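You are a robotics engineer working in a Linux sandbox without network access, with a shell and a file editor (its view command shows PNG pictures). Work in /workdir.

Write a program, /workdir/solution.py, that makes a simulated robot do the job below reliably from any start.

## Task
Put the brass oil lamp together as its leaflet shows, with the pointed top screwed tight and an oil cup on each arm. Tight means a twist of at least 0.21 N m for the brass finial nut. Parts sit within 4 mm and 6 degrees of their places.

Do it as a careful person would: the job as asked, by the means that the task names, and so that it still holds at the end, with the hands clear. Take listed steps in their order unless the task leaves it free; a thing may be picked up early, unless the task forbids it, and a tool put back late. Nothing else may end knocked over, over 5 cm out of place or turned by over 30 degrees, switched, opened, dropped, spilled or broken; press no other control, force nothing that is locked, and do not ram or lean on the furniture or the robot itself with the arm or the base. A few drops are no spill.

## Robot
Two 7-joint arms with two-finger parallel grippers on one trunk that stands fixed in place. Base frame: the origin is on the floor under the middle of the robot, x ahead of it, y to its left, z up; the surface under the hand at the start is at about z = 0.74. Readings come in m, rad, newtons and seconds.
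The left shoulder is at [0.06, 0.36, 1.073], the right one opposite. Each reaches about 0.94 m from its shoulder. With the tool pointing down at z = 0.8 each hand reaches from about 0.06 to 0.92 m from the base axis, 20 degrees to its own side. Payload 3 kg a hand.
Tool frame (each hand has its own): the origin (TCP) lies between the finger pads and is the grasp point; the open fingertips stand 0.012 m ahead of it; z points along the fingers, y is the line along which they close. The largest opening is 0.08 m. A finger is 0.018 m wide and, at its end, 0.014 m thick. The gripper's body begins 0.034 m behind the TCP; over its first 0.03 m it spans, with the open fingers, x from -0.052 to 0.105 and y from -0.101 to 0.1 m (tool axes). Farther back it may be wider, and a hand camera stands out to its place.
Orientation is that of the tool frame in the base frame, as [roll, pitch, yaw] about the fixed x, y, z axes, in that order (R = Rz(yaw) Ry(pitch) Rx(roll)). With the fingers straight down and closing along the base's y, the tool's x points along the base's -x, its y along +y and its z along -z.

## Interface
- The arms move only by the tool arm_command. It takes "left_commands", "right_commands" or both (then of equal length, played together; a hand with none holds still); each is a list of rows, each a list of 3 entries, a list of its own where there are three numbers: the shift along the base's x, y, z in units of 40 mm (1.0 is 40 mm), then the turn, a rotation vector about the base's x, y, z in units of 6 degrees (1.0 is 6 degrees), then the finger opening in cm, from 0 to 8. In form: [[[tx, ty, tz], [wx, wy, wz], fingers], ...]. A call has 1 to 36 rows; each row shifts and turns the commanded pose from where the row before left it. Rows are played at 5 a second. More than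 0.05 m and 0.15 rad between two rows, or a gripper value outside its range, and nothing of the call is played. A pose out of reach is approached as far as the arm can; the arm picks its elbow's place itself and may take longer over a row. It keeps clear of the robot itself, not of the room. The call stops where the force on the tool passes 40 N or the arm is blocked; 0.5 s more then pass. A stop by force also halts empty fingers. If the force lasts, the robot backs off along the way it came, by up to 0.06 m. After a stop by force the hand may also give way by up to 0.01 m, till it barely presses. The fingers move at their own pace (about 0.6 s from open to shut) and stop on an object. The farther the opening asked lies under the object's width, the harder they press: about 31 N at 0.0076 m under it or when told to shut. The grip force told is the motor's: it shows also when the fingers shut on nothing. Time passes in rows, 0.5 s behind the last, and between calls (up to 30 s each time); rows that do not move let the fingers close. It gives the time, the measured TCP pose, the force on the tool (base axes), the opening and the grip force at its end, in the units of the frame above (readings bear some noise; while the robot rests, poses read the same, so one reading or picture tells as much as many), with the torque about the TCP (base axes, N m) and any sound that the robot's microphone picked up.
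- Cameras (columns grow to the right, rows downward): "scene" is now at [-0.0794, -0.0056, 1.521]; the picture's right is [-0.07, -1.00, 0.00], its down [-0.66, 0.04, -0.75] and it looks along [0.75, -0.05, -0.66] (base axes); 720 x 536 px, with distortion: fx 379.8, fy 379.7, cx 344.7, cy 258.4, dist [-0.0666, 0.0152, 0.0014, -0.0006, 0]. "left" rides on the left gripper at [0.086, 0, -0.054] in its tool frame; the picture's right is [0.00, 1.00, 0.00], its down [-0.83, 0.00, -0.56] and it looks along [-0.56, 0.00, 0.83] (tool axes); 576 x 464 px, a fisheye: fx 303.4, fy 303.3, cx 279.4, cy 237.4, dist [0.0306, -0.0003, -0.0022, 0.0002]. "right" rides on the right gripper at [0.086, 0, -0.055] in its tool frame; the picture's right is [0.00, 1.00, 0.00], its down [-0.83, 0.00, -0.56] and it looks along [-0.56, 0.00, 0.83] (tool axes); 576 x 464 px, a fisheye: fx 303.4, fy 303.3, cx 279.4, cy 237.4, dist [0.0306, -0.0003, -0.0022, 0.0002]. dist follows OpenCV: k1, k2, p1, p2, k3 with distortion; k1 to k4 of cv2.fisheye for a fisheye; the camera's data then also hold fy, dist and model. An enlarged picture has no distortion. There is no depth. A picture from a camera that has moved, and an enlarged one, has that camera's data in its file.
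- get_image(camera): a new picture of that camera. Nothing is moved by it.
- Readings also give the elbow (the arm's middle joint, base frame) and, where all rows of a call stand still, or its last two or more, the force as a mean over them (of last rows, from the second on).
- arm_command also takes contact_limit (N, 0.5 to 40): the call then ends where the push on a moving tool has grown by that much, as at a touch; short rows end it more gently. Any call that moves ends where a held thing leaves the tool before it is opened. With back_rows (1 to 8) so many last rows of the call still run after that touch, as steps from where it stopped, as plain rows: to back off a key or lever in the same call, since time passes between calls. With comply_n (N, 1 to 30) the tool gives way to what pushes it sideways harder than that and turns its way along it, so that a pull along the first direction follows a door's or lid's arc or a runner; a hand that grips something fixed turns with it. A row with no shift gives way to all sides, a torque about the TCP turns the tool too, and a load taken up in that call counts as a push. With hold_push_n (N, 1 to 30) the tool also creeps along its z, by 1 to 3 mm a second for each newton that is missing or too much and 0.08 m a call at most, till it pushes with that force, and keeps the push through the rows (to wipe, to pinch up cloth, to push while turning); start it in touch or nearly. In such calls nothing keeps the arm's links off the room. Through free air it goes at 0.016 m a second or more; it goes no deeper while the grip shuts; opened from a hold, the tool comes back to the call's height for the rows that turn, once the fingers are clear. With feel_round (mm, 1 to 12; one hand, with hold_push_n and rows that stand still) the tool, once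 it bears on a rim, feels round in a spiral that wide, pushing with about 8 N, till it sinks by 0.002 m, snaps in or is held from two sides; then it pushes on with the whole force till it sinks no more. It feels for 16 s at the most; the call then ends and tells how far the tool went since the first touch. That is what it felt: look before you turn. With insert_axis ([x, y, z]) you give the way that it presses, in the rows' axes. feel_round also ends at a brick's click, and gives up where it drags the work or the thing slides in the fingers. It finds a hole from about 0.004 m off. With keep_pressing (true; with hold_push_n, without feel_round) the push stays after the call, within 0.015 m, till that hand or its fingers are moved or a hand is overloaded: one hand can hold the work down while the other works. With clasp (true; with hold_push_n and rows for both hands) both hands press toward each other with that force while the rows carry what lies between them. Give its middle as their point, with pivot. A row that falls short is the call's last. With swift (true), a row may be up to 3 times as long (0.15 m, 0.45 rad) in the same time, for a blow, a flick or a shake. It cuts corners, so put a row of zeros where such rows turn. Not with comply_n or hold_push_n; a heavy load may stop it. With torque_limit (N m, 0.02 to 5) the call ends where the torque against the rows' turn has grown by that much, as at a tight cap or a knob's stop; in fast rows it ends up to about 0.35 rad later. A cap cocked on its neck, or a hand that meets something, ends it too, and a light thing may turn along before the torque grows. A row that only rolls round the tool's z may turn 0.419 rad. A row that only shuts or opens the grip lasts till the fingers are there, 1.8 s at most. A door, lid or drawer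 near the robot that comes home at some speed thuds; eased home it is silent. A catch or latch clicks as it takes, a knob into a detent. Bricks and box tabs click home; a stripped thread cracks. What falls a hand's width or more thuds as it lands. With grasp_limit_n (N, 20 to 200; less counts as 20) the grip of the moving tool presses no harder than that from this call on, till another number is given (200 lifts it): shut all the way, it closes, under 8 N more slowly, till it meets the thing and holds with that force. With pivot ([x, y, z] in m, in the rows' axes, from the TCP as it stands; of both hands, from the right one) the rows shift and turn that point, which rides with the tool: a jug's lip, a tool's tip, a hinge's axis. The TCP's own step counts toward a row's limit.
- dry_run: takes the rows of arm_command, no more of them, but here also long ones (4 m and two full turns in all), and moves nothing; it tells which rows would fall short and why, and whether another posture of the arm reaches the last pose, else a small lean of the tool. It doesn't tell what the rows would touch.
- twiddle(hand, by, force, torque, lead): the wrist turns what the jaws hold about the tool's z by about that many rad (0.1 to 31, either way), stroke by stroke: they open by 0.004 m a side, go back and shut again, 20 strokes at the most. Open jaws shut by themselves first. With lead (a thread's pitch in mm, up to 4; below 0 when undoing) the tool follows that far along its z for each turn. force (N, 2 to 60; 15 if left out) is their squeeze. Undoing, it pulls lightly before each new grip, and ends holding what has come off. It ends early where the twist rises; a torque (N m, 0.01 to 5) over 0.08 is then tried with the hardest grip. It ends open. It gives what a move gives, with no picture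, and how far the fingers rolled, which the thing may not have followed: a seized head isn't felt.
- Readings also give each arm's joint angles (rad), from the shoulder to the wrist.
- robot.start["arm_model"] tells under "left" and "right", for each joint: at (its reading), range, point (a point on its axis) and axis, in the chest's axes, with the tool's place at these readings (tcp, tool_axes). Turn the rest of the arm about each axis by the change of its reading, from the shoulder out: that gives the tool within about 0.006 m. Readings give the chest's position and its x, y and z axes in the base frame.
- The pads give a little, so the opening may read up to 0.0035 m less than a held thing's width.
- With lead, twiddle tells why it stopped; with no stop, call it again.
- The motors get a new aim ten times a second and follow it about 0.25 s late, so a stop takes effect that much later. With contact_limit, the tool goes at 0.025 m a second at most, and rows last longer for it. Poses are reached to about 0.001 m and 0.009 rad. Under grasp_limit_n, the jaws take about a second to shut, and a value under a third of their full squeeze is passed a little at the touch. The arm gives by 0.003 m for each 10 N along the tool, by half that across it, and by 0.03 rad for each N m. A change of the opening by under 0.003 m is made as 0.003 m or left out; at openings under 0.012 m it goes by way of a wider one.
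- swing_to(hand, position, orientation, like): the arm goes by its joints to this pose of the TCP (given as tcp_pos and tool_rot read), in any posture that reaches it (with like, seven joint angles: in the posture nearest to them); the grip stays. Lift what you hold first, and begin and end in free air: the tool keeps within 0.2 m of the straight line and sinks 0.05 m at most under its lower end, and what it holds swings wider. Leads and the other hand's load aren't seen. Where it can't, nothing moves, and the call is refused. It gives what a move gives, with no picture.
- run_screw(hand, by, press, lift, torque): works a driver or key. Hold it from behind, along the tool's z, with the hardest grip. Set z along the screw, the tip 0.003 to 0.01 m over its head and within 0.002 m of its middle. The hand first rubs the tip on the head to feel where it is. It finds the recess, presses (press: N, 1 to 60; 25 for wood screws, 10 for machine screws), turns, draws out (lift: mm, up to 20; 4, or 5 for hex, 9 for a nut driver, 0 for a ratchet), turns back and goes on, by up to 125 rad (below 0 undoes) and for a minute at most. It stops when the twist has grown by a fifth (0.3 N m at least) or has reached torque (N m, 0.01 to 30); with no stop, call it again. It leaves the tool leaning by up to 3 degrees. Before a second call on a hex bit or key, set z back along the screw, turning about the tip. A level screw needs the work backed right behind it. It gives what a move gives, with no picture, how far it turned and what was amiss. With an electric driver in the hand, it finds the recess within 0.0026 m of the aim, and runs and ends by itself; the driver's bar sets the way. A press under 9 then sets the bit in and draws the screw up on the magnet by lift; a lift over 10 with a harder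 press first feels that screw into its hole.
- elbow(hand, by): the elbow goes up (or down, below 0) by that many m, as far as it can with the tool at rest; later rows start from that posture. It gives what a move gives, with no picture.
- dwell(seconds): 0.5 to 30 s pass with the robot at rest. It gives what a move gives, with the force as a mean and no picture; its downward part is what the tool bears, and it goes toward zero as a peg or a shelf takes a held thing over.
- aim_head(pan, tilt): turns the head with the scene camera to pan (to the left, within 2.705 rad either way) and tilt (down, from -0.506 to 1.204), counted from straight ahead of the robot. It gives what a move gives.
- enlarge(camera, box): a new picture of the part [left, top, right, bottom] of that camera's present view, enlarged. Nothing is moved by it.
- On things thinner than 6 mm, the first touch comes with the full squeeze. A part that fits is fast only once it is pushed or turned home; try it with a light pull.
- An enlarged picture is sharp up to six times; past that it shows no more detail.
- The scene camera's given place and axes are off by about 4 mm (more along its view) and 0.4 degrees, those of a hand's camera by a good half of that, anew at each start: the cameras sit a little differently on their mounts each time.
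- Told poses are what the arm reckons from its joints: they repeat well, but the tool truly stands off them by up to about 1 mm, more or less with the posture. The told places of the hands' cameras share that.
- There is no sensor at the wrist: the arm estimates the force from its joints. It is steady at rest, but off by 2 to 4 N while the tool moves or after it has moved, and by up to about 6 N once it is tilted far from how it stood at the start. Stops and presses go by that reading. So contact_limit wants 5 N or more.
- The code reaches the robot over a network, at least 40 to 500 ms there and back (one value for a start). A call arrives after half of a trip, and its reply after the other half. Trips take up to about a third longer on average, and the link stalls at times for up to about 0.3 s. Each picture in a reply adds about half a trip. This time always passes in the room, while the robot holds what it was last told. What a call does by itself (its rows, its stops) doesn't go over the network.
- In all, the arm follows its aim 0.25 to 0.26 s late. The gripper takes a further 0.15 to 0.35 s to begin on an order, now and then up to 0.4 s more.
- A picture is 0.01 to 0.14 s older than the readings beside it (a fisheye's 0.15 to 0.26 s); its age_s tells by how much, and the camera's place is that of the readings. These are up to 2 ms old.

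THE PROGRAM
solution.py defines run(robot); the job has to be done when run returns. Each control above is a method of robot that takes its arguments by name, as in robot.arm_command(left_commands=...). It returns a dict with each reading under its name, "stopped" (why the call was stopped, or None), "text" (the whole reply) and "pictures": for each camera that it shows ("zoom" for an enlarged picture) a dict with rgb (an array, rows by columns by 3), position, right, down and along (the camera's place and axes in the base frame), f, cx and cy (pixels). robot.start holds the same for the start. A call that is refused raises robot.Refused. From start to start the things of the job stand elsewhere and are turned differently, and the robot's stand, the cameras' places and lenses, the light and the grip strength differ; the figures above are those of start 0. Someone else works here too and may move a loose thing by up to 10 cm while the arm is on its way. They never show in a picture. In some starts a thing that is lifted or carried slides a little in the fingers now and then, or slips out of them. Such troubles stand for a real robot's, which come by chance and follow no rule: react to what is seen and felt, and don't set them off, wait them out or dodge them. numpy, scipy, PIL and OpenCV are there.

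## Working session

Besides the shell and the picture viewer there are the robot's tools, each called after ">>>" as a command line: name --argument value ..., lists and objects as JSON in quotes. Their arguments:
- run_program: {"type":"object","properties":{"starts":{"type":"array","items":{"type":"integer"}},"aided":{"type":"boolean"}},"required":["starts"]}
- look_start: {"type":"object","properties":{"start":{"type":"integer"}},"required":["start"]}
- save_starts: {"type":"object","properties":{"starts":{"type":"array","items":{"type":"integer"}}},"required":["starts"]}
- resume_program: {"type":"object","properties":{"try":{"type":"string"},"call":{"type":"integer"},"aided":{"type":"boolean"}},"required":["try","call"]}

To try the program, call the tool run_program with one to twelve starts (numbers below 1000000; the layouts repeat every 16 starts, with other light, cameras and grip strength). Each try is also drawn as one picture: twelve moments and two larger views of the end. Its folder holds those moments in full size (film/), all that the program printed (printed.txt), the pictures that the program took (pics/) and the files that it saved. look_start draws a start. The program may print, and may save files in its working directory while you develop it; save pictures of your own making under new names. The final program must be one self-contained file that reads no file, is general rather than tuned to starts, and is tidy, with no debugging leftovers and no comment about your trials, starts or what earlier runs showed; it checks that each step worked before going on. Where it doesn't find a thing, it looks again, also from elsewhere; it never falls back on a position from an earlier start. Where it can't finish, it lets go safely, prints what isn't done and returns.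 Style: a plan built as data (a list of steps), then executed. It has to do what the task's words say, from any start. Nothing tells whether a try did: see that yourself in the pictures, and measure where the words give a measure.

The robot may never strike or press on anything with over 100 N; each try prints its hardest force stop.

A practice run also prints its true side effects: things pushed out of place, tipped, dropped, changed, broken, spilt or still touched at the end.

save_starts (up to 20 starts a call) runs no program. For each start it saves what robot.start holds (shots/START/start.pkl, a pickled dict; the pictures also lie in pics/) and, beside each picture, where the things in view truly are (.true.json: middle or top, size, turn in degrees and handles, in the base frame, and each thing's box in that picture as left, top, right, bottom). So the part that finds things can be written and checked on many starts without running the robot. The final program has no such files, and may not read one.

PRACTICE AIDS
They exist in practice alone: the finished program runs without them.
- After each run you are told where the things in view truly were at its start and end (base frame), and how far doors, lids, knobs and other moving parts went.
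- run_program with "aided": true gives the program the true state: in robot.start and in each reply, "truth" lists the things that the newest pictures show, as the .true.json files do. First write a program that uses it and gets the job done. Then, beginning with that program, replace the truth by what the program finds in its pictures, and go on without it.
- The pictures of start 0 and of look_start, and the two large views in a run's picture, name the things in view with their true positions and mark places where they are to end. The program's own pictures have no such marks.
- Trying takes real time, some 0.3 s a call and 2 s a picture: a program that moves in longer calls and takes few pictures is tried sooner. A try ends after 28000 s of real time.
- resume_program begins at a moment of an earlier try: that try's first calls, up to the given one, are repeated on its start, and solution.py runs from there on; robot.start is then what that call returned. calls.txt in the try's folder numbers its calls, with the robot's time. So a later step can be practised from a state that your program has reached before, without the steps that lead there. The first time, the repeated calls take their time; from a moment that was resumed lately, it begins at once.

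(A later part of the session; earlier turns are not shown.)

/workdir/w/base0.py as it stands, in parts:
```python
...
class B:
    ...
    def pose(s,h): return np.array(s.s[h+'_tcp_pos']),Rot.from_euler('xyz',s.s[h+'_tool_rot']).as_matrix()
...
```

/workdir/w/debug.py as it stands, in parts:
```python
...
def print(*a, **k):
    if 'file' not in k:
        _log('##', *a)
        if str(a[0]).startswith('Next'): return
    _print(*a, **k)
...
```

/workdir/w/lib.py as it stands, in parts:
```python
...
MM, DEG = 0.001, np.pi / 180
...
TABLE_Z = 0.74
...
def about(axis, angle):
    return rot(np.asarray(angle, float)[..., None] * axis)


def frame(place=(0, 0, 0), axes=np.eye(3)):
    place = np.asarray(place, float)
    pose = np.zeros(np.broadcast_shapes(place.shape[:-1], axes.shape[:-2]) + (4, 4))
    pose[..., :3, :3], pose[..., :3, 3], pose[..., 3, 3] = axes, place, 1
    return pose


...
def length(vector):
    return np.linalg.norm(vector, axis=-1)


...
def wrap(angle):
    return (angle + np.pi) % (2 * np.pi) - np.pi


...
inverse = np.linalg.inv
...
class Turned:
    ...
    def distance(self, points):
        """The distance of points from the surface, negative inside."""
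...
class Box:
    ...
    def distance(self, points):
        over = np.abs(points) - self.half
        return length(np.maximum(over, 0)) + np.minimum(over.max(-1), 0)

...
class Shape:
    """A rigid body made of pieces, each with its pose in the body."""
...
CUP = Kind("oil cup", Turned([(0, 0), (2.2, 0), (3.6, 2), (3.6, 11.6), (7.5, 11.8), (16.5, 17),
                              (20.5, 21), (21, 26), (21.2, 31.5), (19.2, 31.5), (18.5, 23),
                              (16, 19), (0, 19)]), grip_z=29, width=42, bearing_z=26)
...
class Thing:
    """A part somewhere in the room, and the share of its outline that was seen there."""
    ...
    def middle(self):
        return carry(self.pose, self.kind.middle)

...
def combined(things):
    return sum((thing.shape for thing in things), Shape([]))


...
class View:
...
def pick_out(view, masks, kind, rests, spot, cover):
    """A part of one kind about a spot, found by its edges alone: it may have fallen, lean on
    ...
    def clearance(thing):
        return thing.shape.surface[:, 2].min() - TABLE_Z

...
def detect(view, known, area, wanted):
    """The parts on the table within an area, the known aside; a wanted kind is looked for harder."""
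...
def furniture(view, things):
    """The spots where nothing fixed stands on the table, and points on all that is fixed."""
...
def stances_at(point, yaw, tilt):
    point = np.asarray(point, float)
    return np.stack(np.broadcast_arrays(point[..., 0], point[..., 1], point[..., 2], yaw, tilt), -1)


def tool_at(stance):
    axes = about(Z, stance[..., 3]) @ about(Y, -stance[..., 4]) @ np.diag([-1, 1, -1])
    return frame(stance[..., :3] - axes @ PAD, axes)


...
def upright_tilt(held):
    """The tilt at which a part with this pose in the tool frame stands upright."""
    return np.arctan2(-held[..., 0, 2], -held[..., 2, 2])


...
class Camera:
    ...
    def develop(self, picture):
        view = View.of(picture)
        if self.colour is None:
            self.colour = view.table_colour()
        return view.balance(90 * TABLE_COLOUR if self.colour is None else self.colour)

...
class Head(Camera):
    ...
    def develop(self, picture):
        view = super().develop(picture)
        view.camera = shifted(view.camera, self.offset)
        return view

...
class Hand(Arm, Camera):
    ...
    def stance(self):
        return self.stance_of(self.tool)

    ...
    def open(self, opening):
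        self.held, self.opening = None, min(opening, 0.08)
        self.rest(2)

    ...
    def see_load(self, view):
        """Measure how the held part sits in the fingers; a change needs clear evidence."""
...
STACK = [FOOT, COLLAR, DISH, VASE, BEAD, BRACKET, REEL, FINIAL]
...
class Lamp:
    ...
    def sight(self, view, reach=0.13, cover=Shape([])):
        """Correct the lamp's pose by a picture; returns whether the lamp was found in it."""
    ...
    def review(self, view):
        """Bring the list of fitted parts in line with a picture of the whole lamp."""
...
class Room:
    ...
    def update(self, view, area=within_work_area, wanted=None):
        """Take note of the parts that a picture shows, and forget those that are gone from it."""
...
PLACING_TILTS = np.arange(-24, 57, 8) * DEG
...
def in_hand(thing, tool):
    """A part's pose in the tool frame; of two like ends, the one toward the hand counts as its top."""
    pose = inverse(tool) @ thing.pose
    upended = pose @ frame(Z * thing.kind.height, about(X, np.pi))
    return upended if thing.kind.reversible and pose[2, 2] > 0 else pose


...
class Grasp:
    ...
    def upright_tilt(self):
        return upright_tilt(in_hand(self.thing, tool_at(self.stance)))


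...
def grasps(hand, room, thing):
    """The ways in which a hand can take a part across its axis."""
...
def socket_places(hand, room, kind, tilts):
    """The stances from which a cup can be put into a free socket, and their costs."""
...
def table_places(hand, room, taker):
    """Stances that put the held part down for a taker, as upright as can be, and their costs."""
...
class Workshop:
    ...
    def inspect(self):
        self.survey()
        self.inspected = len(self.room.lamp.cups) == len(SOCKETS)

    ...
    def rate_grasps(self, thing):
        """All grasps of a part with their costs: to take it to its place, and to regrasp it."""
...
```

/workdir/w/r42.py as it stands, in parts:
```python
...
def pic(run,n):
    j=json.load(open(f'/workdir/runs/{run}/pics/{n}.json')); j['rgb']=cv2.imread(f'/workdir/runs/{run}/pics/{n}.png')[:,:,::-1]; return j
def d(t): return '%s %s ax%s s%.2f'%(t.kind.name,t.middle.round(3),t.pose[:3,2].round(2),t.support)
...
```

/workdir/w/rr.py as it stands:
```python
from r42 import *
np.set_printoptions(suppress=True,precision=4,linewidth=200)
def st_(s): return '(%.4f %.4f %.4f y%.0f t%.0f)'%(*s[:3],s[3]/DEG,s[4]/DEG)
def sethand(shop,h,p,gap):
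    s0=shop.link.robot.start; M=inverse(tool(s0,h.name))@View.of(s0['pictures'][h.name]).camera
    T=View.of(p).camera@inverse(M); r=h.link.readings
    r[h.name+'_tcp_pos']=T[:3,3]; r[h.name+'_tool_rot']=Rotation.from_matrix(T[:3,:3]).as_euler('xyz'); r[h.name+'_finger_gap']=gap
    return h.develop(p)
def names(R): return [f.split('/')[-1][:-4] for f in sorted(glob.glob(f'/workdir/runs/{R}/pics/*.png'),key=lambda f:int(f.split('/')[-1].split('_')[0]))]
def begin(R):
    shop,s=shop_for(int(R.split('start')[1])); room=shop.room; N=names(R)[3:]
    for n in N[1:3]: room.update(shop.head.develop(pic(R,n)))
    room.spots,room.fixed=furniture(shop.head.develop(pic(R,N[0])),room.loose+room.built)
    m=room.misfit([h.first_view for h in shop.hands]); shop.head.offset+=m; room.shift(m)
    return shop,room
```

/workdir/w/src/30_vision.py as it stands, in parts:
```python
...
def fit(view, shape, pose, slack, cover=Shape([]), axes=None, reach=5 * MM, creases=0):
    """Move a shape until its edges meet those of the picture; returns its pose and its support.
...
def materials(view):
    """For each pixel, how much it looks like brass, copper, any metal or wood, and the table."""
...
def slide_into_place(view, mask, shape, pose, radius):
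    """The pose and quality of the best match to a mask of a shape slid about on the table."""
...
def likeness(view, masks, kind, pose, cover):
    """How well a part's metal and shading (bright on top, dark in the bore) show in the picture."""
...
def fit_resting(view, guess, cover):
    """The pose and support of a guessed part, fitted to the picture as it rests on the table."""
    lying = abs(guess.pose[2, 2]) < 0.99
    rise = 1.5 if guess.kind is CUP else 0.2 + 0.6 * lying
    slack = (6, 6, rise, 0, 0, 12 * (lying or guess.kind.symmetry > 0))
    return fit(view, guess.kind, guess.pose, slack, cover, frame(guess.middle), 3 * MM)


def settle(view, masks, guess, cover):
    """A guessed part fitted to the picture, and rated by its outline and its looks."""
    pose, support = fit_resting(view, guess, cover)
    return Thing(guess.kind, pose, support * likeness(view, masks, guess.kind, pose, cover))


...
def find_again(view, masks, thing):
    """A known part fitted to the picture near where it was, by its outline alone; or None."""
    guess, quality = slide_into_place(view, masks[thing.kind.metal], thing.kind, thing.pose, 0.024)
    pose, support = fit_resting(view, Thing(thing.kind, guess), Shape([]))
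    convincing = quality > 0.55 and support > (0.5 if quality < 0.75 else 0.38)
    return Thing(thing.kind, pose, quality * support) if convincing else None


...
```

View /workdir/w/a.png

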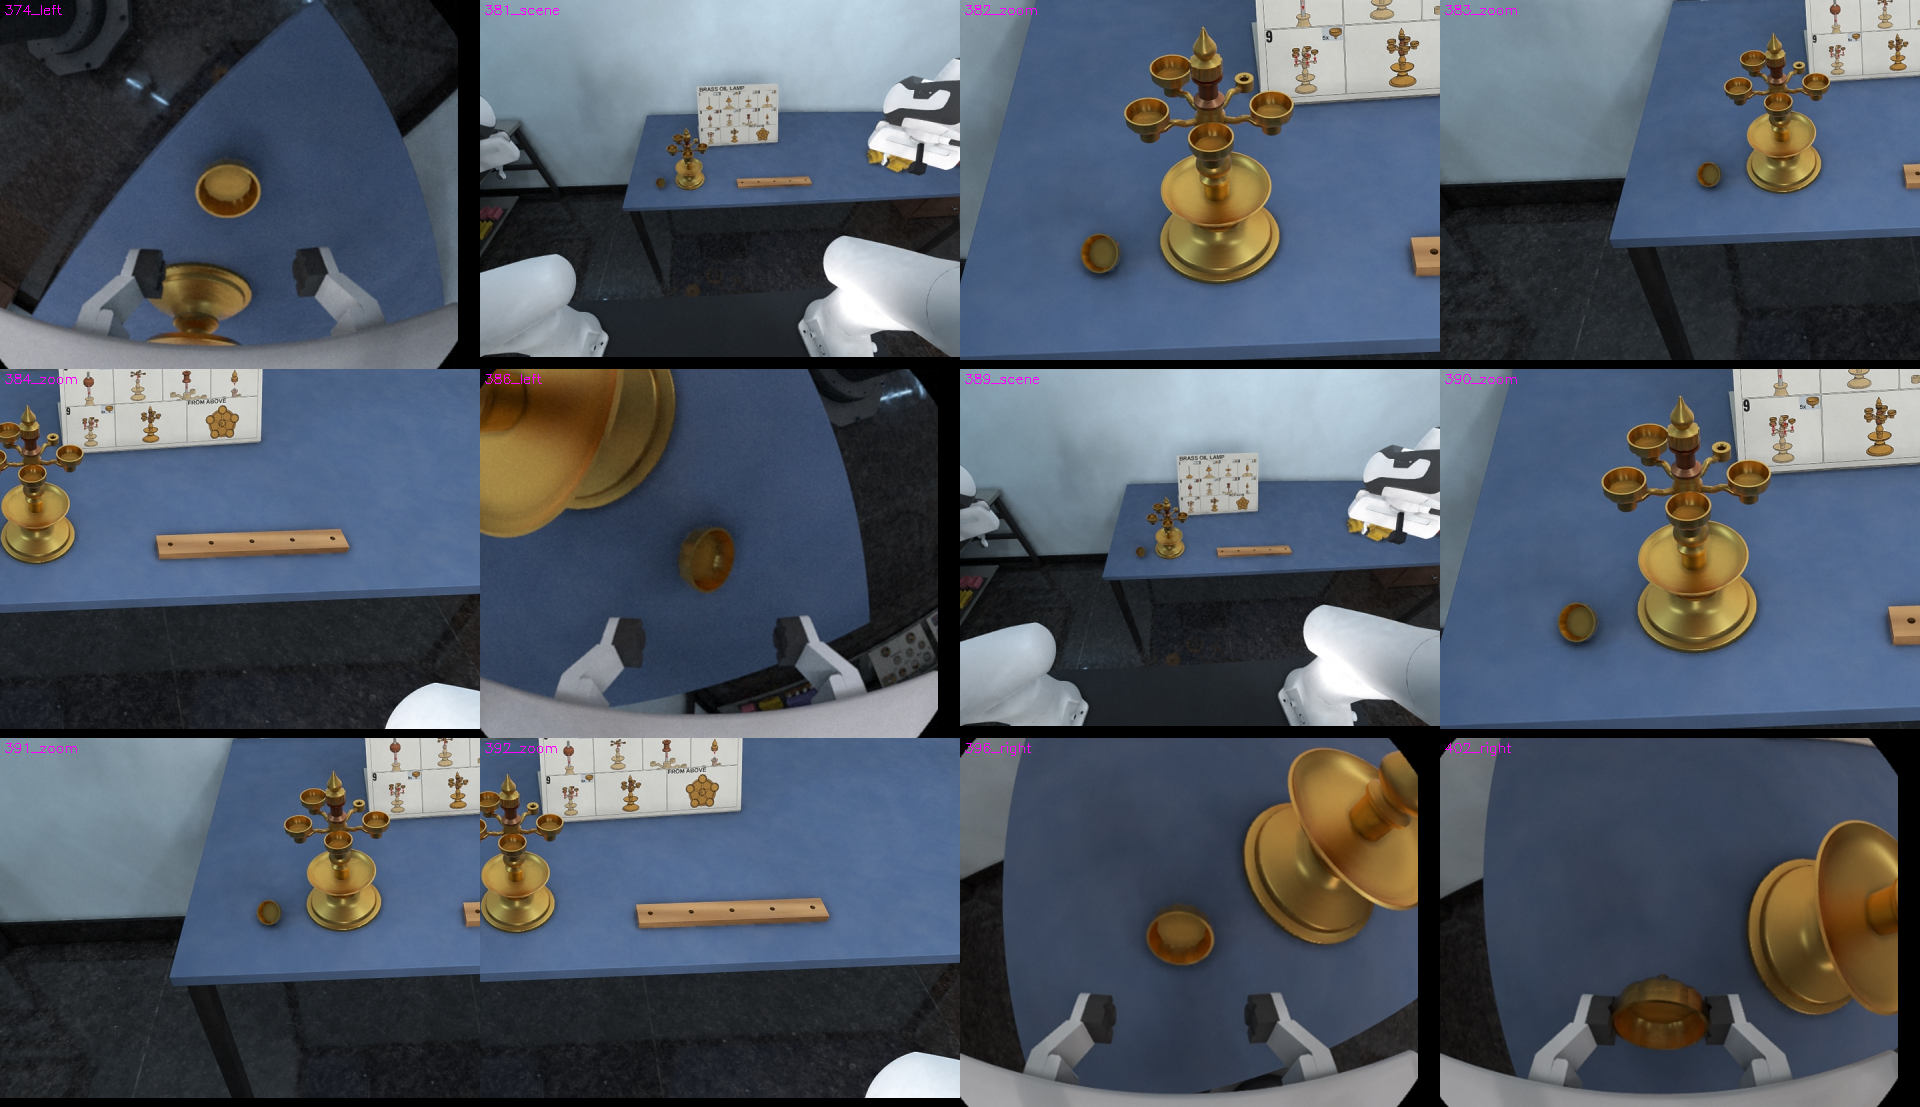

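```bash
cd /workdir/w; cat > s22.py <<'E'
from rr import *
R='061_start11022'
shop,room=begin(R)
lamp=room.lamp; lamp.stack=list(STACK); lamp.finial_rise=0; lamp.tight=True
lamp.pose=frame([0.663,0.044,TABLE_Z],about(Z,-33*DEG)); lamp.cups={1,2,3,4}; lamp.goal=lamp.place
room.loose=[]
v=shop.head.develop(pic(R,'390_zoom')); print(lamp.sight(v), lamp.place, np.arctan2(lamp.pose[1,0],lamp.pose[0,0])/DEG); lamp.review(v); print(lamp.cups)
for n in ('391_zoom','392_zoom'): room.update(shop.head.develop(pic(R,n)),wanted=CUP)
room.spots,room.fixed=furniture(shop.head.develop(pic(R,'389_scene')),room.loose+room.built)
print([d(t) for t in room.loose])
L,Rr=shop.hands
E
python3 - <<'E'
import os; os.chdir('/workdir/w')
exec(open('s22.py').read())
dire,ind=shop.rate_grasps(room.loose[0])
for c,g in sorted(dire,key=lambda o:o[0])[:5]: print('direct',round(c,1),g.hand.name,st_(g.stance),g.upright_tilt/DEG)
for c,g in sorted(ind,key=lambda o:o[0])[:5]: print('ind',round(c,1),g.hand.name,st_(g.stance),g.upright_tilt/DEG)
v=sethand(shop,Rr,pic(R,'396_right'),0.062); print(st_(Rr.stance))
f=room.update(v,lambda p: length(p-room.loose[0].middle)<.14,CUP); print([d(t) for t in f])
gs=grasps(Rr,room,f[0]); 
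for g in gs: print(round(g.cost,1),st_(g.stance),g.upright_tilt/DEG)
v=sethand(shop,Rr,pic(R,'402_right'),0.040); print(st_(Rr.stance))
g=min(gs,key=lambda g: length(wrap(g.stance[3:]-Rr.stance[3:])))
Rr.held=Thing(CUP,in_hand(g.thing,tool_at(g.stance))); print(upright_tilt(Rr.held.pose)/DEG)
Rr.see_load(v); print(upright_tilt(Rr.held.pose)/DEG,Rr.held.support,Rr.held.pose)
s,c=table_places(Rr,room,shop.lamp_hand); print(s.shape,np.isfinite(c).sum(),s[:,0,:2],Rr.distance(s[:,0]), np.unique(np.round(s[...,4]/DEG)))
for h in shop.hands:
    s,c=socket_places(h,room,CUP,PLACING_TILTS); print(h.name,PLACING_TILTS/DEG,c.reshape(-1,len(PLACING_TILTS)).min(0))
E
```

```text
True [0.6632 0.0419 0.74  ] -33.204571946460206
{1, 2, 3, 4}
['oil cup [0.638 0.168 0.752] ax[-0.69  0.16  0.7 ] s0.63']
direct 12.1 right (0.6312 0.1694 0.7585 y167 t-45) 0.2839953544108454
direct 12.4 right (0.6312 0.1694 0.7585 y167 t-42) 3.2839953544108442
direct 12.5 right (0.6312 0.1694 0.7585 y167 t-48) -2.716004645589162
direct 12.8 right (0.6312 0.1694 0.7585 y167 t-39) 6.28399535441085
direct 13.3 right (0.6312 0.1694 0.7585 y167 t-36) 9.283995354410848
ind 1.2 right (0.6312 0.1694 0.7585 y167 t-45) 0.2839953544108454
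ind 1.2 right (0.6312 0.1694 0.7585 y167 t-48) -2.716004645589162
ind 1.3 right (0.6312 0.1694 0.7585 y167 t-42) 3.2839953544108442
ind 1.7 right (0.6312 0.1694 0.7585 y167 t-39) 6.28399535441085
ind 2.1 right (0.6312 0.1694 0.7585 y167 t-36) 9.283995354410848
(0.5867 0.1788 0.8051 y167 t-45)
['oil cup [0.637 0.166 0.766] ax[-0.69  0.27 -0.67] s0.66']
0.9 (0.6304 0.1690 0.7593 y159 t-48) 83.82748394703175
0.9 (0.6304 0.1690 0.7593 y159 t-45) 86.82748394703177
0.9 (0.6304 0.1690 0.7593 y159 t-42) 89.82748394703177
0.8 (0.6304 0.1690 0.7593 y159 t-39) 92.82748394703177
0.8 (0.6304 0.1690 0.7593 y159 t-36) 95.82748394703177
0.8 (0.6304 0.1690 0.7593 y159 t-33) 98.82748394703177
0.9 (0.6304 0.1690 0.7593 y159 t-30) 101.82748394703177
1.2 (0.6304 0.1690 0.7593 y159 t-27) 104.82748394703177
1.6 (0.6304 0.1690 0.7593 y159 t-24) 107.82748394703177
2.1 (0.6304 0.1690 0.7593 y159 t-21) 110.82748394703177
2.8 (0.6304 0.1690 0.7593 y159 t-18) 113.82748394703177
3.5 (0.6304 0.1690 0.7593 y159 t-15) 116.82748394703177
4.6 (0.6304 0.1690 0.7593 y159 t-12) 119.82748394703175
4.3 (0.6304 0.1690 0.7593 y339 t12) -119.82748394703175
3.8 (0.6304 0.1690 0.7593 y339 t15) -116.82748394703177
3.2 (0.6304 0.1690 0.7593 y339 t18) -113.82748394703177
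2.7 (0.6304 0.1690 0.7593 y339 t21) -110.82748394703175
2.3 (0.6304 0.1690 0.7593 y339 t24) -107.82748394703177
2.0 (0.6304 0.1690 0.7593 y339 t27) -104.82748394703177
1.9 (0.6304 0.1690 0.7593 y339 t30) -101.82748394703177
2.0 (0.6304 0.1690 0.7593 y339 t33) -98.82748394703177
(0.6511 0.1819 0.8086 y165 t-45)
86.82748394703177
66.69148343230765 0.6548680872201481 [[-0.3938 -0.0502 -0.9178  0.0221]
 [-0.0456  0.9983 -0.0351  0.001 ]
 [ 0.9181  0.028  -0.3954  0.0195]
 [ 0.      0.      0.      1.    ]]
(6, 60, 5) 89 [[ 0.55   -0.125 ]
 [ 0.55   -0.1875]
 [ 0.55   -0.2   ]
 [ 0.55    0.225 ]
 [ 0.5625 -0.075 ]
 [ 0.725   0.2375]] [0.5433 0.5194 0.5154 0.763  0.5776 0.8939] [-39. -36. -33.  39.  42.]
left [-24. -16.  -8.   0.   8.  16.  24.  32.  40.  48.  56.] [17.3403 12.3055 11.0688 10.8474 12.8884 17.9183     inf     inf     inf     inf     inf]
right [-24. -16.  -8.   0.   8.  16.  24.  32.  40.  48.  56.] [12.1477 12.0859 12.1211 10.967  11.1864 11.4483 11.8185 12.1103 12.4369 12.8638 13.4181]
```

```bash
cd /workdir/w; sed -n 150,345p src/30_vision.py
```

```text
    behind = view.eye + 10 * (points + 1.5 * MM * normals - view.eye)
    return points, outward, (rows[:, 9] > 0) & ~(shape + cover).blocks(behind, view.eye)


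def find_edges(view, pixels, outward, outline, reach):
    """For each pixel, how far outward the likeliest edge lies within reach, and how clear it is."""
    steps = np.arange(-np.ceil(reach) - 3, np.ceil(reach) + 3.1, 0.5)
    lines = pixels[:, None] + steps[:, None] * outward[:, None]
    along = (outward[:, ::-1] * [1, -1])[:, None]
    colours = sum(sample(view.rgb, lines + k * along) for k in (-1.5, 0, 1.5)) / 3
    change = (colours[:, 7:-3] - colours[:, 3:-7]) / (colours.mean((1, 2), keepdims=True) + 0.1)
    warmth = sum(tints(colours))
    metal_ends = ramp(warmth[:, :-10] - warmth[:, 10:], 0.03, 0.2) * ramp(warmth[:, :-10], -0.05, 0.1)
    strength = np.hypot(change.mean(2), 2 * (change[..., 0] - change[..., 2]))
    strength *= np.where(outline[:, None], metal_ends, 1)
    steps, rows = steps[5:-5], np.arange(len(pixels))
    left, middle, right = strength[:, :-2], strength[:, 1:-1], strength[:, 2:]
    peaks = np.where((middle >= left) & (middle >= right), middle, 0)
    best = np.argmax(np.sqrt(peaks) * np.exp(-0.5 * (steps[1:-1] / reach) ** 2), 1)
    fraction = ((right - left) / np.maximum(2 * middle - left - right, 1e-6))[rows, best]
    return steps[1:-1][best] + 0.25 * np.clip(fraction, -1, 1), ramp(peaks[rows, best], 0.08, 0.3)


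def fit(view, shape, pose, slack, cover=Shape([]), axes=None, reach=5 * MM, creases=0):
    """Move a shape until its edges meet those of the picture; returns its pose and its support.

    slack tells how far it may well be off: in mm along, then in degrees about the given axes.
    creases is the weight of inner edges; at 1 all edges count alike, whatever their colours.
    """
    axes = frame(pose[:3, 3]) if axes is None else axes
    slack = np.array(slack, float) * np.repeat([MM, DEG], 3)
    pixel = view.pixel_size(pose[:3, 3])

    def motion(amounts):
        return axes @ frame(amounts[:3] * slack[:3], rot(amounts[3:] * slack[3:])) @ inverse(axes)

    amounts = np.zeros(6)
    for turn, share in enumerate((1, 1, 0.7, 0.5, 0.35, 0.25, 0.2, 0.2)):
        if turn % 3 == 0:
            points, outward, outline = visible_edges(view, shape.placed(motion(amounts) @ pose),
                                                     cover, min(5 * pixel, 3 * MM))
            points = carry(inverse(motion(amounts)), points)
            if outline.sum() < 10:
                return pose, 0.0
        pixels = view.project(carry(motion(amounts), points))
        span = max(2.5, share * reach / pixel)
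        offsets, clarity = find_edges(view, pixels, outward, outline & (creases < 1), span)
        slopes = np.stack([np.sum((view.project(carry(motion(amounts + nudge), points)) - pixels)
                                  * outward, 1) / 0.01 for nudge in 0.01 * np.eye(6)], 1)
        trust = np.where(outline, 1, max(creases, 0.35 * (1 - share)))
        step = np.zeros(6)
        for scale in (span, span / 2, span / 3):
            weights = 0.25 * trust * clarity / (1 + ((offsets - slopes @ step) / scale) ** 2) ** 2
            step = np.linalg.solve(slopes.T * weights @ slopes + np.eye(6),
                                   slopes.T * weights @ offsets - amounts)
        amounts += step
    agreement = clarity * np.exp(-0.5 * (offsets / max(1.0, 0.6 * MM / pixel)) ** 2)
    return motion(amounts) @ pose, np.average(agreement, weights=trust)


def rod_offset(view, tip, across, cover):
    """How far the rod stands off its supposed place across the line of sight; None if unseen."""
    axis = tip - spread(Z * 0.09, 2 * MM, 2)
    for side in (-1, 1):
        flank = axis + side * 1.5 * ROD.radius * across
        axis = axis[view.shows(view.project(flank)) & ~(cover + view.cover).blocks(flank, view.eye)]
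    if len(axis) < 8:
        return None
    offsets = np.arange(-110, 111) * 0.1 * MM
    colours = sample(view.rgb, view.project(axis[:, None] + offsets[:, None] * across))
    change = length(colours[:, 8:] - colours[:, :-8]) / (colours.mean((1, 2))[:, None] + 0.1)
    edge, width = np.sqrt(change).mean(0), round(2 * ROD.radius / (0.1 * MM))
    best = np.argmax(edge[width:] * edge[:-width])
    offset, contrast = offsets[best + 4 + width // 2], np.sqrt(edge[best] * edge[best + width])
    return offset if contrast > 1.3 * np.median(edge) and abs(offset) < 2.4 * MM else None


# ------------------------------------------------------------------ finding things on the table

def materials(view):
    """For each pixel, how much it looks like brass, copper, any metal or wood, and the table."""
    yellowness, redness = tints(view.rgb)
    warm = ramp(yellowness + redness, -0.05, 0.08) * ramp(view.rgb.sum(2), 0.2, 0.4)
    return {"brass": warm * ramp(yellowness - redness, 0.03, 0.09),
            "copper": warm * ramp(redness - yellowness, -0.02, 0.03),
            "warm": ramp(yellowness + redness, 0.08, 0.2),
            "table": ramp(yellowness + redness, -0.16, -0.22) * ramp(view.rgb.sum(2), 0.5, 0.9)}


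def within_work_area(points):
    return (points[..., 0] > 0.25) & (length(points[..., :2]) < 1.16) & (np.abs(points[..., 1]) < 0.7)


def slide_into_place(view, mask, shape, pose, radius):
    """The pose and quality of the best match to a mask of a shape slid about on the table."""
    points, outward, outline = visible_edges(view, shape.placed(pose), Shape([]), 4 * MM)
    if outline.sum() < 10:
        return pose, 0.0
    steps = np.arange(-radius, radius, 3 * MM)
    shifts = grid(steps, steps, [0])
    pixels = view.project(points[outline] + shifts[:, None])
    margin = outward[outline] * max(1.5, 2.5 * MM / view.pixel_size(pose[:3, 3]))
    quality = np.mean(sample(mask, pixels - margin) * (1 - sample(mask, pixels + margin)), 1)
    return shifted(pose, shifts[quality.argmax()]), quality.max()


def likeness(view, masks, kind, pose, cover):
    """How well a part's metal and shading (bright on top, dark in the bore) show in the picture."""
    skin = kind.body.skin
    points, normals = carry(pose, skin[:, :3]), skin[:, 3:] @ pose[:3, :3].T
    facing = np.maximum(np.sum(normals * unit(view.eye - points), 1), 0)
    seen = (facing > 0) & view.shows(view.project(points))
    seen[seen] = ~(kind.placed(pose) + cover + view.cover).blocks((points + 0.3 * MM * normals)[seen],
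                                                                  view.eye)
    if facing[seen].sum() < 0.25 * facing.sum():
        return 0.0
    in_bore = (length(skin[:, :2]) < 5 * MM) & (np.sum(skin[:, :2] * skin[:, 3:5], 1) < 0)
    shade = np.where(in_bore, 0, 0.55 + 0.45 * normals[:, 2] ** 3)[seen]
    pixels = view.project(points[seen])[None]
    scatter = np.cov(shade, sample(view.rgb, pixels)[0, :, :2].mean(1), aweights=facing[seen])
    correlation = scatter[0, 1] / np.sqrt(scatter[0, 0] * scatter[1, 1] + 1e-9)
    filled = np.average(sample(masks[kind.metal], pixels)[0], weights=facing[seen])
    return np.sqrt(filled * ramp(correlation, -0.3, 0.75))


def fit_resting(view, guess, cover):
    """The pose and support of a guessed part, fitted to the picture as it rests on the table."""
    lying = abs(guess.pose[2, 2]) < 0.99
    rise = 1.5 if guess.kind is CUP else 0.2 + 0.6 * lying
    slack = (6, 6, rise, 0, 0, 12 * (lying or guess.kind.symmetry > 0))
    return fit(view, guess.kind, guess.pose, slack, cover, frame(guess.middle), 3 * MM)


def settle(view, masks, guess, cover):
    """A guessed part fitted to the picture, and rated by its outline and its looks."""
    pose, support = fit_resting(view, guess, cover)
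    return Thing(guess.kind, pose, support * likeness(view, masks, guess.kind, pose, cover))


def identify(view, masks, spot, kinds, cover):
    """The part that best explains the metal seen about a spot on the table, if any."""
    def merit(thing):
        return thing.support * (1 if thing.as_laid_out else 0.85)

    things = []
    for first, last in ((0, 1), (1, None)):
        guesses = []
        for kind, rest in ((kind, rest) for kind in kinds for rest in kind.rests[first:last]):
            yaws = (range(0, 72, 9) if kind.symmetry else
                    range(0, 360, 24) if abs(rest[2, 2]) < 0.99 else [0])
            matches = [slide_into_place(view, masks[kind.metal], kind, pose, 0.016 + kind.radius / 4)
                       for pose in frame(spot, about(Z, np.array(yaws) * DEG)) @ rest]
            guesses += sorted((Thing(kind, *match) for match in matches), key=merit)[-2:]
        things += [settle(view, masks, guess, cover) for guess in sorted(guesses, key=merit)[-6:]
                   if guess.support > 0.4]
        if any(thing.support > 0.68 for thing in things):
            break
    return max((thing for thing in things if thing.support > 0.42), key=merit, default=None)


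def find_again(view, masks, thing):
    """A known part fitted to the picture near where it was, by its outline alone; or None."""
    guess, quality = slide_into_place(view, masks[thing.kind.metal], thing.kind, thing.pose, 0.024)
    pose, support = fit_resting(view, Thing(thing.kind, guess), Shape([]))
    convincing = quality > 0.55 and support > (0.5 if quality < 0.75 else 0.38)
    return Thing(thing.kind, pose, quality * support) if convincing else None


def pick_out(view, masks, kind, rests, spot, cover):
    """A part of one kind about a spot, found by its edges alone: it may have fallen, lean on
    something or mirror the table."""
    pixel, ray = view.pixel_size(spot), (view.eye - spot) / (view.eye - spot)[2]
    steps = np.arange(-0.024, 0.025, 1.5 * MM)
    shifts, guesses, things = grid(steps, steps, [0]), [], []
    for rest, rise in itertools.product(rests, (0, RAIL_HEIGHT / 2, RAIL_HEIGHT)):
        yaws = np.arange(0, 72 if kind.symmetry else 360 if abs(rest[2, 2]) < 0.99 else 1, 9) * DEG
        for pose in frame([*spot[:2], TABLE_Z + rise], about(Z, yaws)) @ rest:
            points, outward, _ = visible_edges(view, kind.placed(pose), cover, 3 * MM)
            if len(points) > 20:
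                pixels, margin = view.project(points + shifts[:, None]), outward * max(MM / pixel, 1.2)
                inner, outer = sample(view.rgb, pixels - margin), sample(view.rgb, pixels + margin)
                quality = ramp(length(outer - inner) / (length(outer + inner) + 0.3), 0.03, 0.15).mean(1)
                guesses.append(Thing(kind, shifted(pose, shifts[quality.argmax()]), quality.max()))

    def clearance(thing):
        return thing.shape.surface[:, 2].min() - TABLE_Z

    def merit(thing):
        return thing.support - 0.1 * (clearance(thing) > 4 * MM)

    for guess in sorted(guesses, key=merit)[-8:]:
        thing = Thing(kind, *fit(view, kind, guess.pose, (4, 4, 2, 8, 8, 8), cover,
                                 frame(guess.middle), 3 * MM, creases=1))
        if thing.support > 0.62 and likeness(view, masks, kind, thing.pose, cover) > 0.6:
            thing.pose = shifted(thing.pose, ray * max(-2 * MM - clearance(thing), 0))
            things.append(thing)
```

```bash
cd /workdir/w; python3 - <<'E'
exec(open('s22.py').read())
room.loose=[]
v=sethand(shop,Rr,pic(R,'402_right'),0.040)
for u in range(-180,180,10):
    T=tool_at(stances_at(np.zeros(3),0,u*DEG))
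    Rr.held=Thing(CUP,inverse(T)@frame(-Z*0.025))
    try:
        s,c=table_places(Rr,room,shop.lamp_hand); print(u,np.isfinite(c).sum(),end='; ')
    except Exception as e: print(u,repr(e)[:40],end='; ')
E
```

```text
True [0.6632 0.0419 0.74  ] -33.204571946460206
{1, 2, 3, 4}
['oil cup [0.638 0.168 0.752] ax[-0.69  0.16  0.7 ] s0.63']
-180 0; -170 0; -160 0; -150 58; -140 70; -130 79; -120 71; -110 155; -100 164; -90 82; -80 98; -70 140; -60 156; -50 256; -40 370; -30 577; -20 722; -10 777; 0 809; 10 745; 20 634; 30 473; 40 263; 50 161; 60 80; 70 74; 80 75; 90 79; 100 163; 110 158; 120 72; 130 73; 140 40; 150 0; 160 0; 170 0; 
```

```bash
cd /workdir/w; sed -n 345,385p src/30_vision.py; python3 - <<'E'
exec(open('s22.py').read())
print([np.arccos(r[2,2])/DEG for r in CUP.rests])
old=room.loose[0]
v=sethand(shop,Rr,pic(R,'396_right'),0.062); m=materials(v)
a=find_again(v,m,old); print('again',a and d(a))
if a:
    print(fit_resting(v,a,Shape([]))[1], likeness(v,m,CUP,a.pose,Shape([])))
spot=np.r_[old.middle[:2],TABLE_Z]
for rest in CUP.rests:
    yaws=range(0,360,24) if abs(rest[2,2])<.99 else [0]
    ms=[slide_into_place(v,m['brass'],CUP,p,0.016+CUP.radius/4) for p in frame(spot,about(Z,np.array(yaws)*DEG))@rest]
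    for p,q in sorted(ms,key=lambda x:-x[1])[:6]:
        t=settle(v,m,Thing(CUP,p),Shape([])); 
        p2,s2=fit(v,CUP,t.pose,(2,2,1,4,4,6),Shape([]),frame(t.middle),3*MM,creases=1)
        print(round(q,2),d(t),'like %.2f'%likeness(v,m,CUP,t.pose,Shape([])),'crease %.2f'%s2)
E
```

```text
            things.append(thing)
    return max(things, key=merit, default=None)


def detect(view, known, area, wanted):
    """The parts on the table within an area, the known aside; a wanted kind is looked for harder."""
    masks, ground = materials(view), view.ground(TABLE_Z + 15 * MM)
    metal = np.uint8((masks["brass"] + masks["copper"] > 0.6) & view.table_top(masks))
    metal = cv2.morphologyEx(metal, cv2.MORPH_CLOSE, np.ones((3, 3)))
    girth = cv2.distanceTransform(metal, cv2.DIST_L2, 5) * view.pixel_size(ground) * area(ground)
    for thing in known:
        girth[view.silhouette(thing.shape)] = 0
    found = []
    while girth.max() > 5.5 * MM:
        seed = np.unravel_index(girth.argmax(), girth.shape)
        spot, size = ground[seed], girth[seed]
        apart = length(ground - spot) - size
        girth[apart < 10 * MM] = 0
        if masks["table"][apart < 40 * MM].mean() < 0.15:
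            continue
        metal = max(("brass", "copper"), key=lambda name: masks[name][apart < 0].sum())
        kinds = [kind for kind in KINDS if kind.metal == metal and kind.radius + 8 * MM > size]
        cover = combined(thing for thing in known + found if length(thing.middle - spot) < 0.3)
        thing = identify(view, masks, [*spot[:2], TABLE_Z], kinds, cover)
        sure = thing and (thing.as_laid_out if thing.kind is wanted else thing.support > 0.55)
        if wanted in kinds and not sure:
            thing = pick_out(view, masks, wanted, wanted.rests, spot, cover) or thing
        if thing:
            inside = view.silhouette(thing.shape)
            around = view.silhouette(thing.shape, 12 * MM) & ~inside
            girth[inside] = 0
            whole = view.shows(view.project(thing.shape.surface)).mean() > 0.85
            if whole and (masks["table"] + masks["warm"])[around].mean() > 0.5:
                found.append(thing)
    return found


def wall_foot(table):
    """The nearest point of the wall, which runs along the far long edge of a table's points."""
    corners = cv2.boxPoints(cv2.minAreaRect(np.float32(table[:, :2])))
    edges = sorted(zip(corners, np.roll(corners, 1, 0)), key=lambda edge: length(edge[1] - edge[0]))
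True [0.6632 0.0419 0.74  ] -33.204571946460206
{1, 2, 3, 4}
['oil cup [0.638 0.168 0.752] ax[-0.69  0.16  0.7 ] s0.63']
[np.float64(0.0), np.float64(180.0), np.float64(48.930175545725476)]
again oil cup [0.638 0.167 0.751] ax[-0.68  0.22  0.7 ] s0.55
0.6923981333322413 0.5963082326918253
0.53 oil cup [0.627 0.17  0.756] ax[0. 0. 1.] s0.14 like 0.58 crease 0.26
0.89 oil cup [0.633 0.167 0.756] ax[ 0.  0. -1.] s0.33 like 0.75 crease 0.37
0.95 oil cup [0.638 0.167 0.752] ax[-0.72  0.23  0.66] s0.28 like 0.43 crease 0.62
0.83 oil cup [0.638 0.166 0.752] ax[-0.71  0.25  0.66] s0.27 like 0.42 crease 0.61
0.82 oil cup [0.638 0.167 0.752] ax[-0.73  0.2   0.66] s0.27 like 0.43 crease 0.62
0.73 oil cup [0.626 0.174 0.752] ax[ 0.53 -0.54  0.66] s0.29 like 0.79 crease 0.38
0.69 oil cup [0.622 0.172 0.752] ax[ 0.69 -0.3   0.66] s0.38 like 0.83 crease 0.42
0.69 oil cup [0.637 0.173 0.752] ax[-0.67 -0.35  0.66] s0.19 like 0.50 crease 0.34
```

```bash
cd /workdir/w; python3 - <<'E'
exec(open('s22.py').read())
import lib,inspect
src=inspect.getsource(lib.pick_out).replace("        if thing.support > 0.62","        print('   ',round(guess.support,2),round(np.arccos(guess.pose[2,2])/DEG),'->',d(thing),round(np.arccos(thing.pose[2,2])/DEG),'like %.2f clear %.1f'%(likeness(view, masks, kind, thing.pose, cover),clearance(thing)/MM))\n        if thing.support > 0.62")
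lib.d=d; exec(src,lib.__dict__); 
old=room.loose[0]
for n,h in (('396_right',Rr),('386_left',L),('374_left',L)):
    v=sethand(shop,h,pic(R,n),0.062); m=materials(v); print(n,st_(h.stance))
    f=lib.detect(v,room.built,lambda p: length(p-old.middle)<.14,CUP); print('detect',[d(t) for t in f])
    a=find_again(v,m,old); print('again',a and d(a))
    if n!='374_left':
        t=lib.pick_out(v,m,CUP,CUP.rests+CUP.propped,old.middle,combined(room.built)); print('pick',t and d(t))
E
```

```text
True [0.6632 0.0419 0.74  ] -33.204571946460206
{1, 2, 3, 4}
['oil cup [0.638 0.168 0.752] ax[-0.69  0.16  0.7 ] s0.63']
396_right (0.5867 0.1788 0.8051 y167 t-45)
    0.63 49 -> oil cup [0.623 0.172 0.752] ax[ 0.63 -0.3   0.72] s0.42 44 like 0.80 clear -0.5
    0.74 49 -> oil cup [0.637 0.167 0.757] ax[-0.69  0.22  0.68] s0.48 47 like 0.49 clear 4.2
    0.65 180 -> oil cup [0.634 0.168 0.756] ax[-0.04 -0.02 -1.  ] s0.38 178 like 0.75 clear -0.2
    0.67 49 -> oil cup [0.638 0.166 0.752] ax[-0.68  0.23  0.7 ] s0.62 46 like 0.58 clear -0.9
    0.7 49 -> oil cup [0.638 0.167 0.752] ax[-0.68  0.22  0.7 ] s0.61 46 like 0.58 clear -1.0
    0.73 49 -> oil cup [0.638 0.167 0.752] ax[-0.68  0.23  0.7 ] s0.62 46 like 0.58 clear -1.0
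    0.77 49 -> oil cup [0.638 0.167 0.752] ax[-0.68  0.22  0.7 ] s0.62 46 like 0.58 clear -1.0
    0.77 49 -> oil cup [0.638 0.167 0.752] ax[-0.68  0.22  0.7 ] s0.61 46 like 0.58 clear -1.0
detect []
again oil cup [0.638 0.167 0.751] ax[-0.68  0.22  0.7 ] s0.55
    0.68 128 -> oil cup [0.622 0.172 0.767] ax[ 0.7  -0.27 -0.66] s0.64 131 like 0.80 clear 0.6
    0.68 128 -> oil cup [0.622 0.171 0.767] ax[ 0.74 -0.17 -0.65] s0.62 131 like 0.81 clear 0.5
    0.71 128 -> oil cup [0.637 0.167 0.766] ax[-0.71  0.24 -0.67] s0.64 132 like 0.68 clear -0.3
    0.72 128 -> oil cup [0.637 0.166 0.766] ax[-0.69  0.29 -0.67] s0.65 132 like 0.67 clear -0.4
    0.72 49 -> oil cup [0.638 0.167 0.752] ax[-0.68  0.23  0.7 ] s0.62 46 like 0.58 clear -1.1
    0.73 128 -> oil cup [0.637 0.166 0.766] ax[-0.69  0.27 -0.67] s0.66 132 like 0.67 clear -0.5
    0.75 49 -> oil cup [0.638 0.167 0.752] ax[-0.68  0.22  0.7 ] s0.61 46 like 0.57 clear -0.9
    0.79 49 -> oil cup [0.638 0.167 0.752] ax[-0.68  0.22  0.7 ] s0.62 46 like 0.58 clear -1.1
pick oil cup [0.637 0.166 0.766] ax[-0.69  0.27 -0.67] s0.66
386_left (0.6356 0.1801 0.8214 y63 t-9)
    0.54 180 -> oil cup [0.634 0.177 0.756] ax[ 0.01  0.02 -1.  ] s0.34 179 like 0.78 clear -0.4
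    0.64 49 -> oil cup [0.638 0.166 0.758] ax[-0.71  0.23  0.66] s0.47 49 like 0.58 clear 5.6
    0.56 49 -> oil cup [0.629 0.177 0.752] ax[ 0.15 -0.7   0.7 ] s0.33 46 like 0.53 clear -0.4
    0.58 49 -> oil cup [0.637 0.167 0.751] ax[-0.66  0.26  0.71] s0.48 45 like 0.66 clear -1.4
    0.58 49 -> oil cup [0.629 0.178 0.752] ax[ 0.13 -0.71  0.69] s0.33 47 like 0.52 clear -0.4
    0.65 49 -> oil cup [0.638 0.167 0.751] ax[-0.68  0.24  0.69] s0.57 46 like 0.65 clear -1.4
    0.65 49 -> oil cup [0.638 0.167 0.751] ax[-0.69  0.23  0.69] s0.57 47 like 0.65 clear -1.5
    0.73 49 -> oil cup [0.638 0.167 0.751] ax[-0.68  0.24  0.69] s0.56 46 like 0.65 clear -1.4
detect []
again oil cup [0.638 0.167 0.751] ax[-0.67  0.24  0.7 ] s0.62
    0.58 49 -> oil cup [0.628 0.177 0.752] ax[ 0.22 -0.68  0.7 ] s0.33 46 like 0.53 clear -0.5
    0.58 102 -> oil cup [0.621 0.174 0.764] ax[ 0.82 -0.5  -0.28] s0.50 106 like 0.74 clear -0.7
    0.59 102 -> oil cup [0.622 0.176 0.764] ax[ 0.71 -0.67 -0.22] s0.47 103 like 0.74 clear -0.4
    0.61 128 -> oil cup [0.623 0.172 0.767] ax[ 0.7  -0.29 -0.65] s0.59 130 like 0.77 clear 0.4
    0.62 128 -> oil cup [0.623 0.172 0.766] ax[ 0.72 -0.26 -0.65] s0.59 130 like 0.77 clear -0.1
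    0.63 49 -> oil cup [0.638 0.167 0.751] ax[-0.68  0.24  0.69] s0.57 46 like 0.65 clear -1.4
    0.64 49 -> oil cup [0.638 0.167 0.751] ax[-0.69  0.23  0.69] s0.57 47 like 0.65 clear -1.5
    0.73 49 -> oil cup [0.638 0.167 0.751] ax[-0.68  0.24  0.69] s0.56 46 like 0.65 clear -1.5
pick None
374_left (0.5615 0.1933 0.8347 y-45 t0)
detect ['oil cup [0.563 0.193 0.755] ax[0. 0. 1.] s0.68']
again None
```

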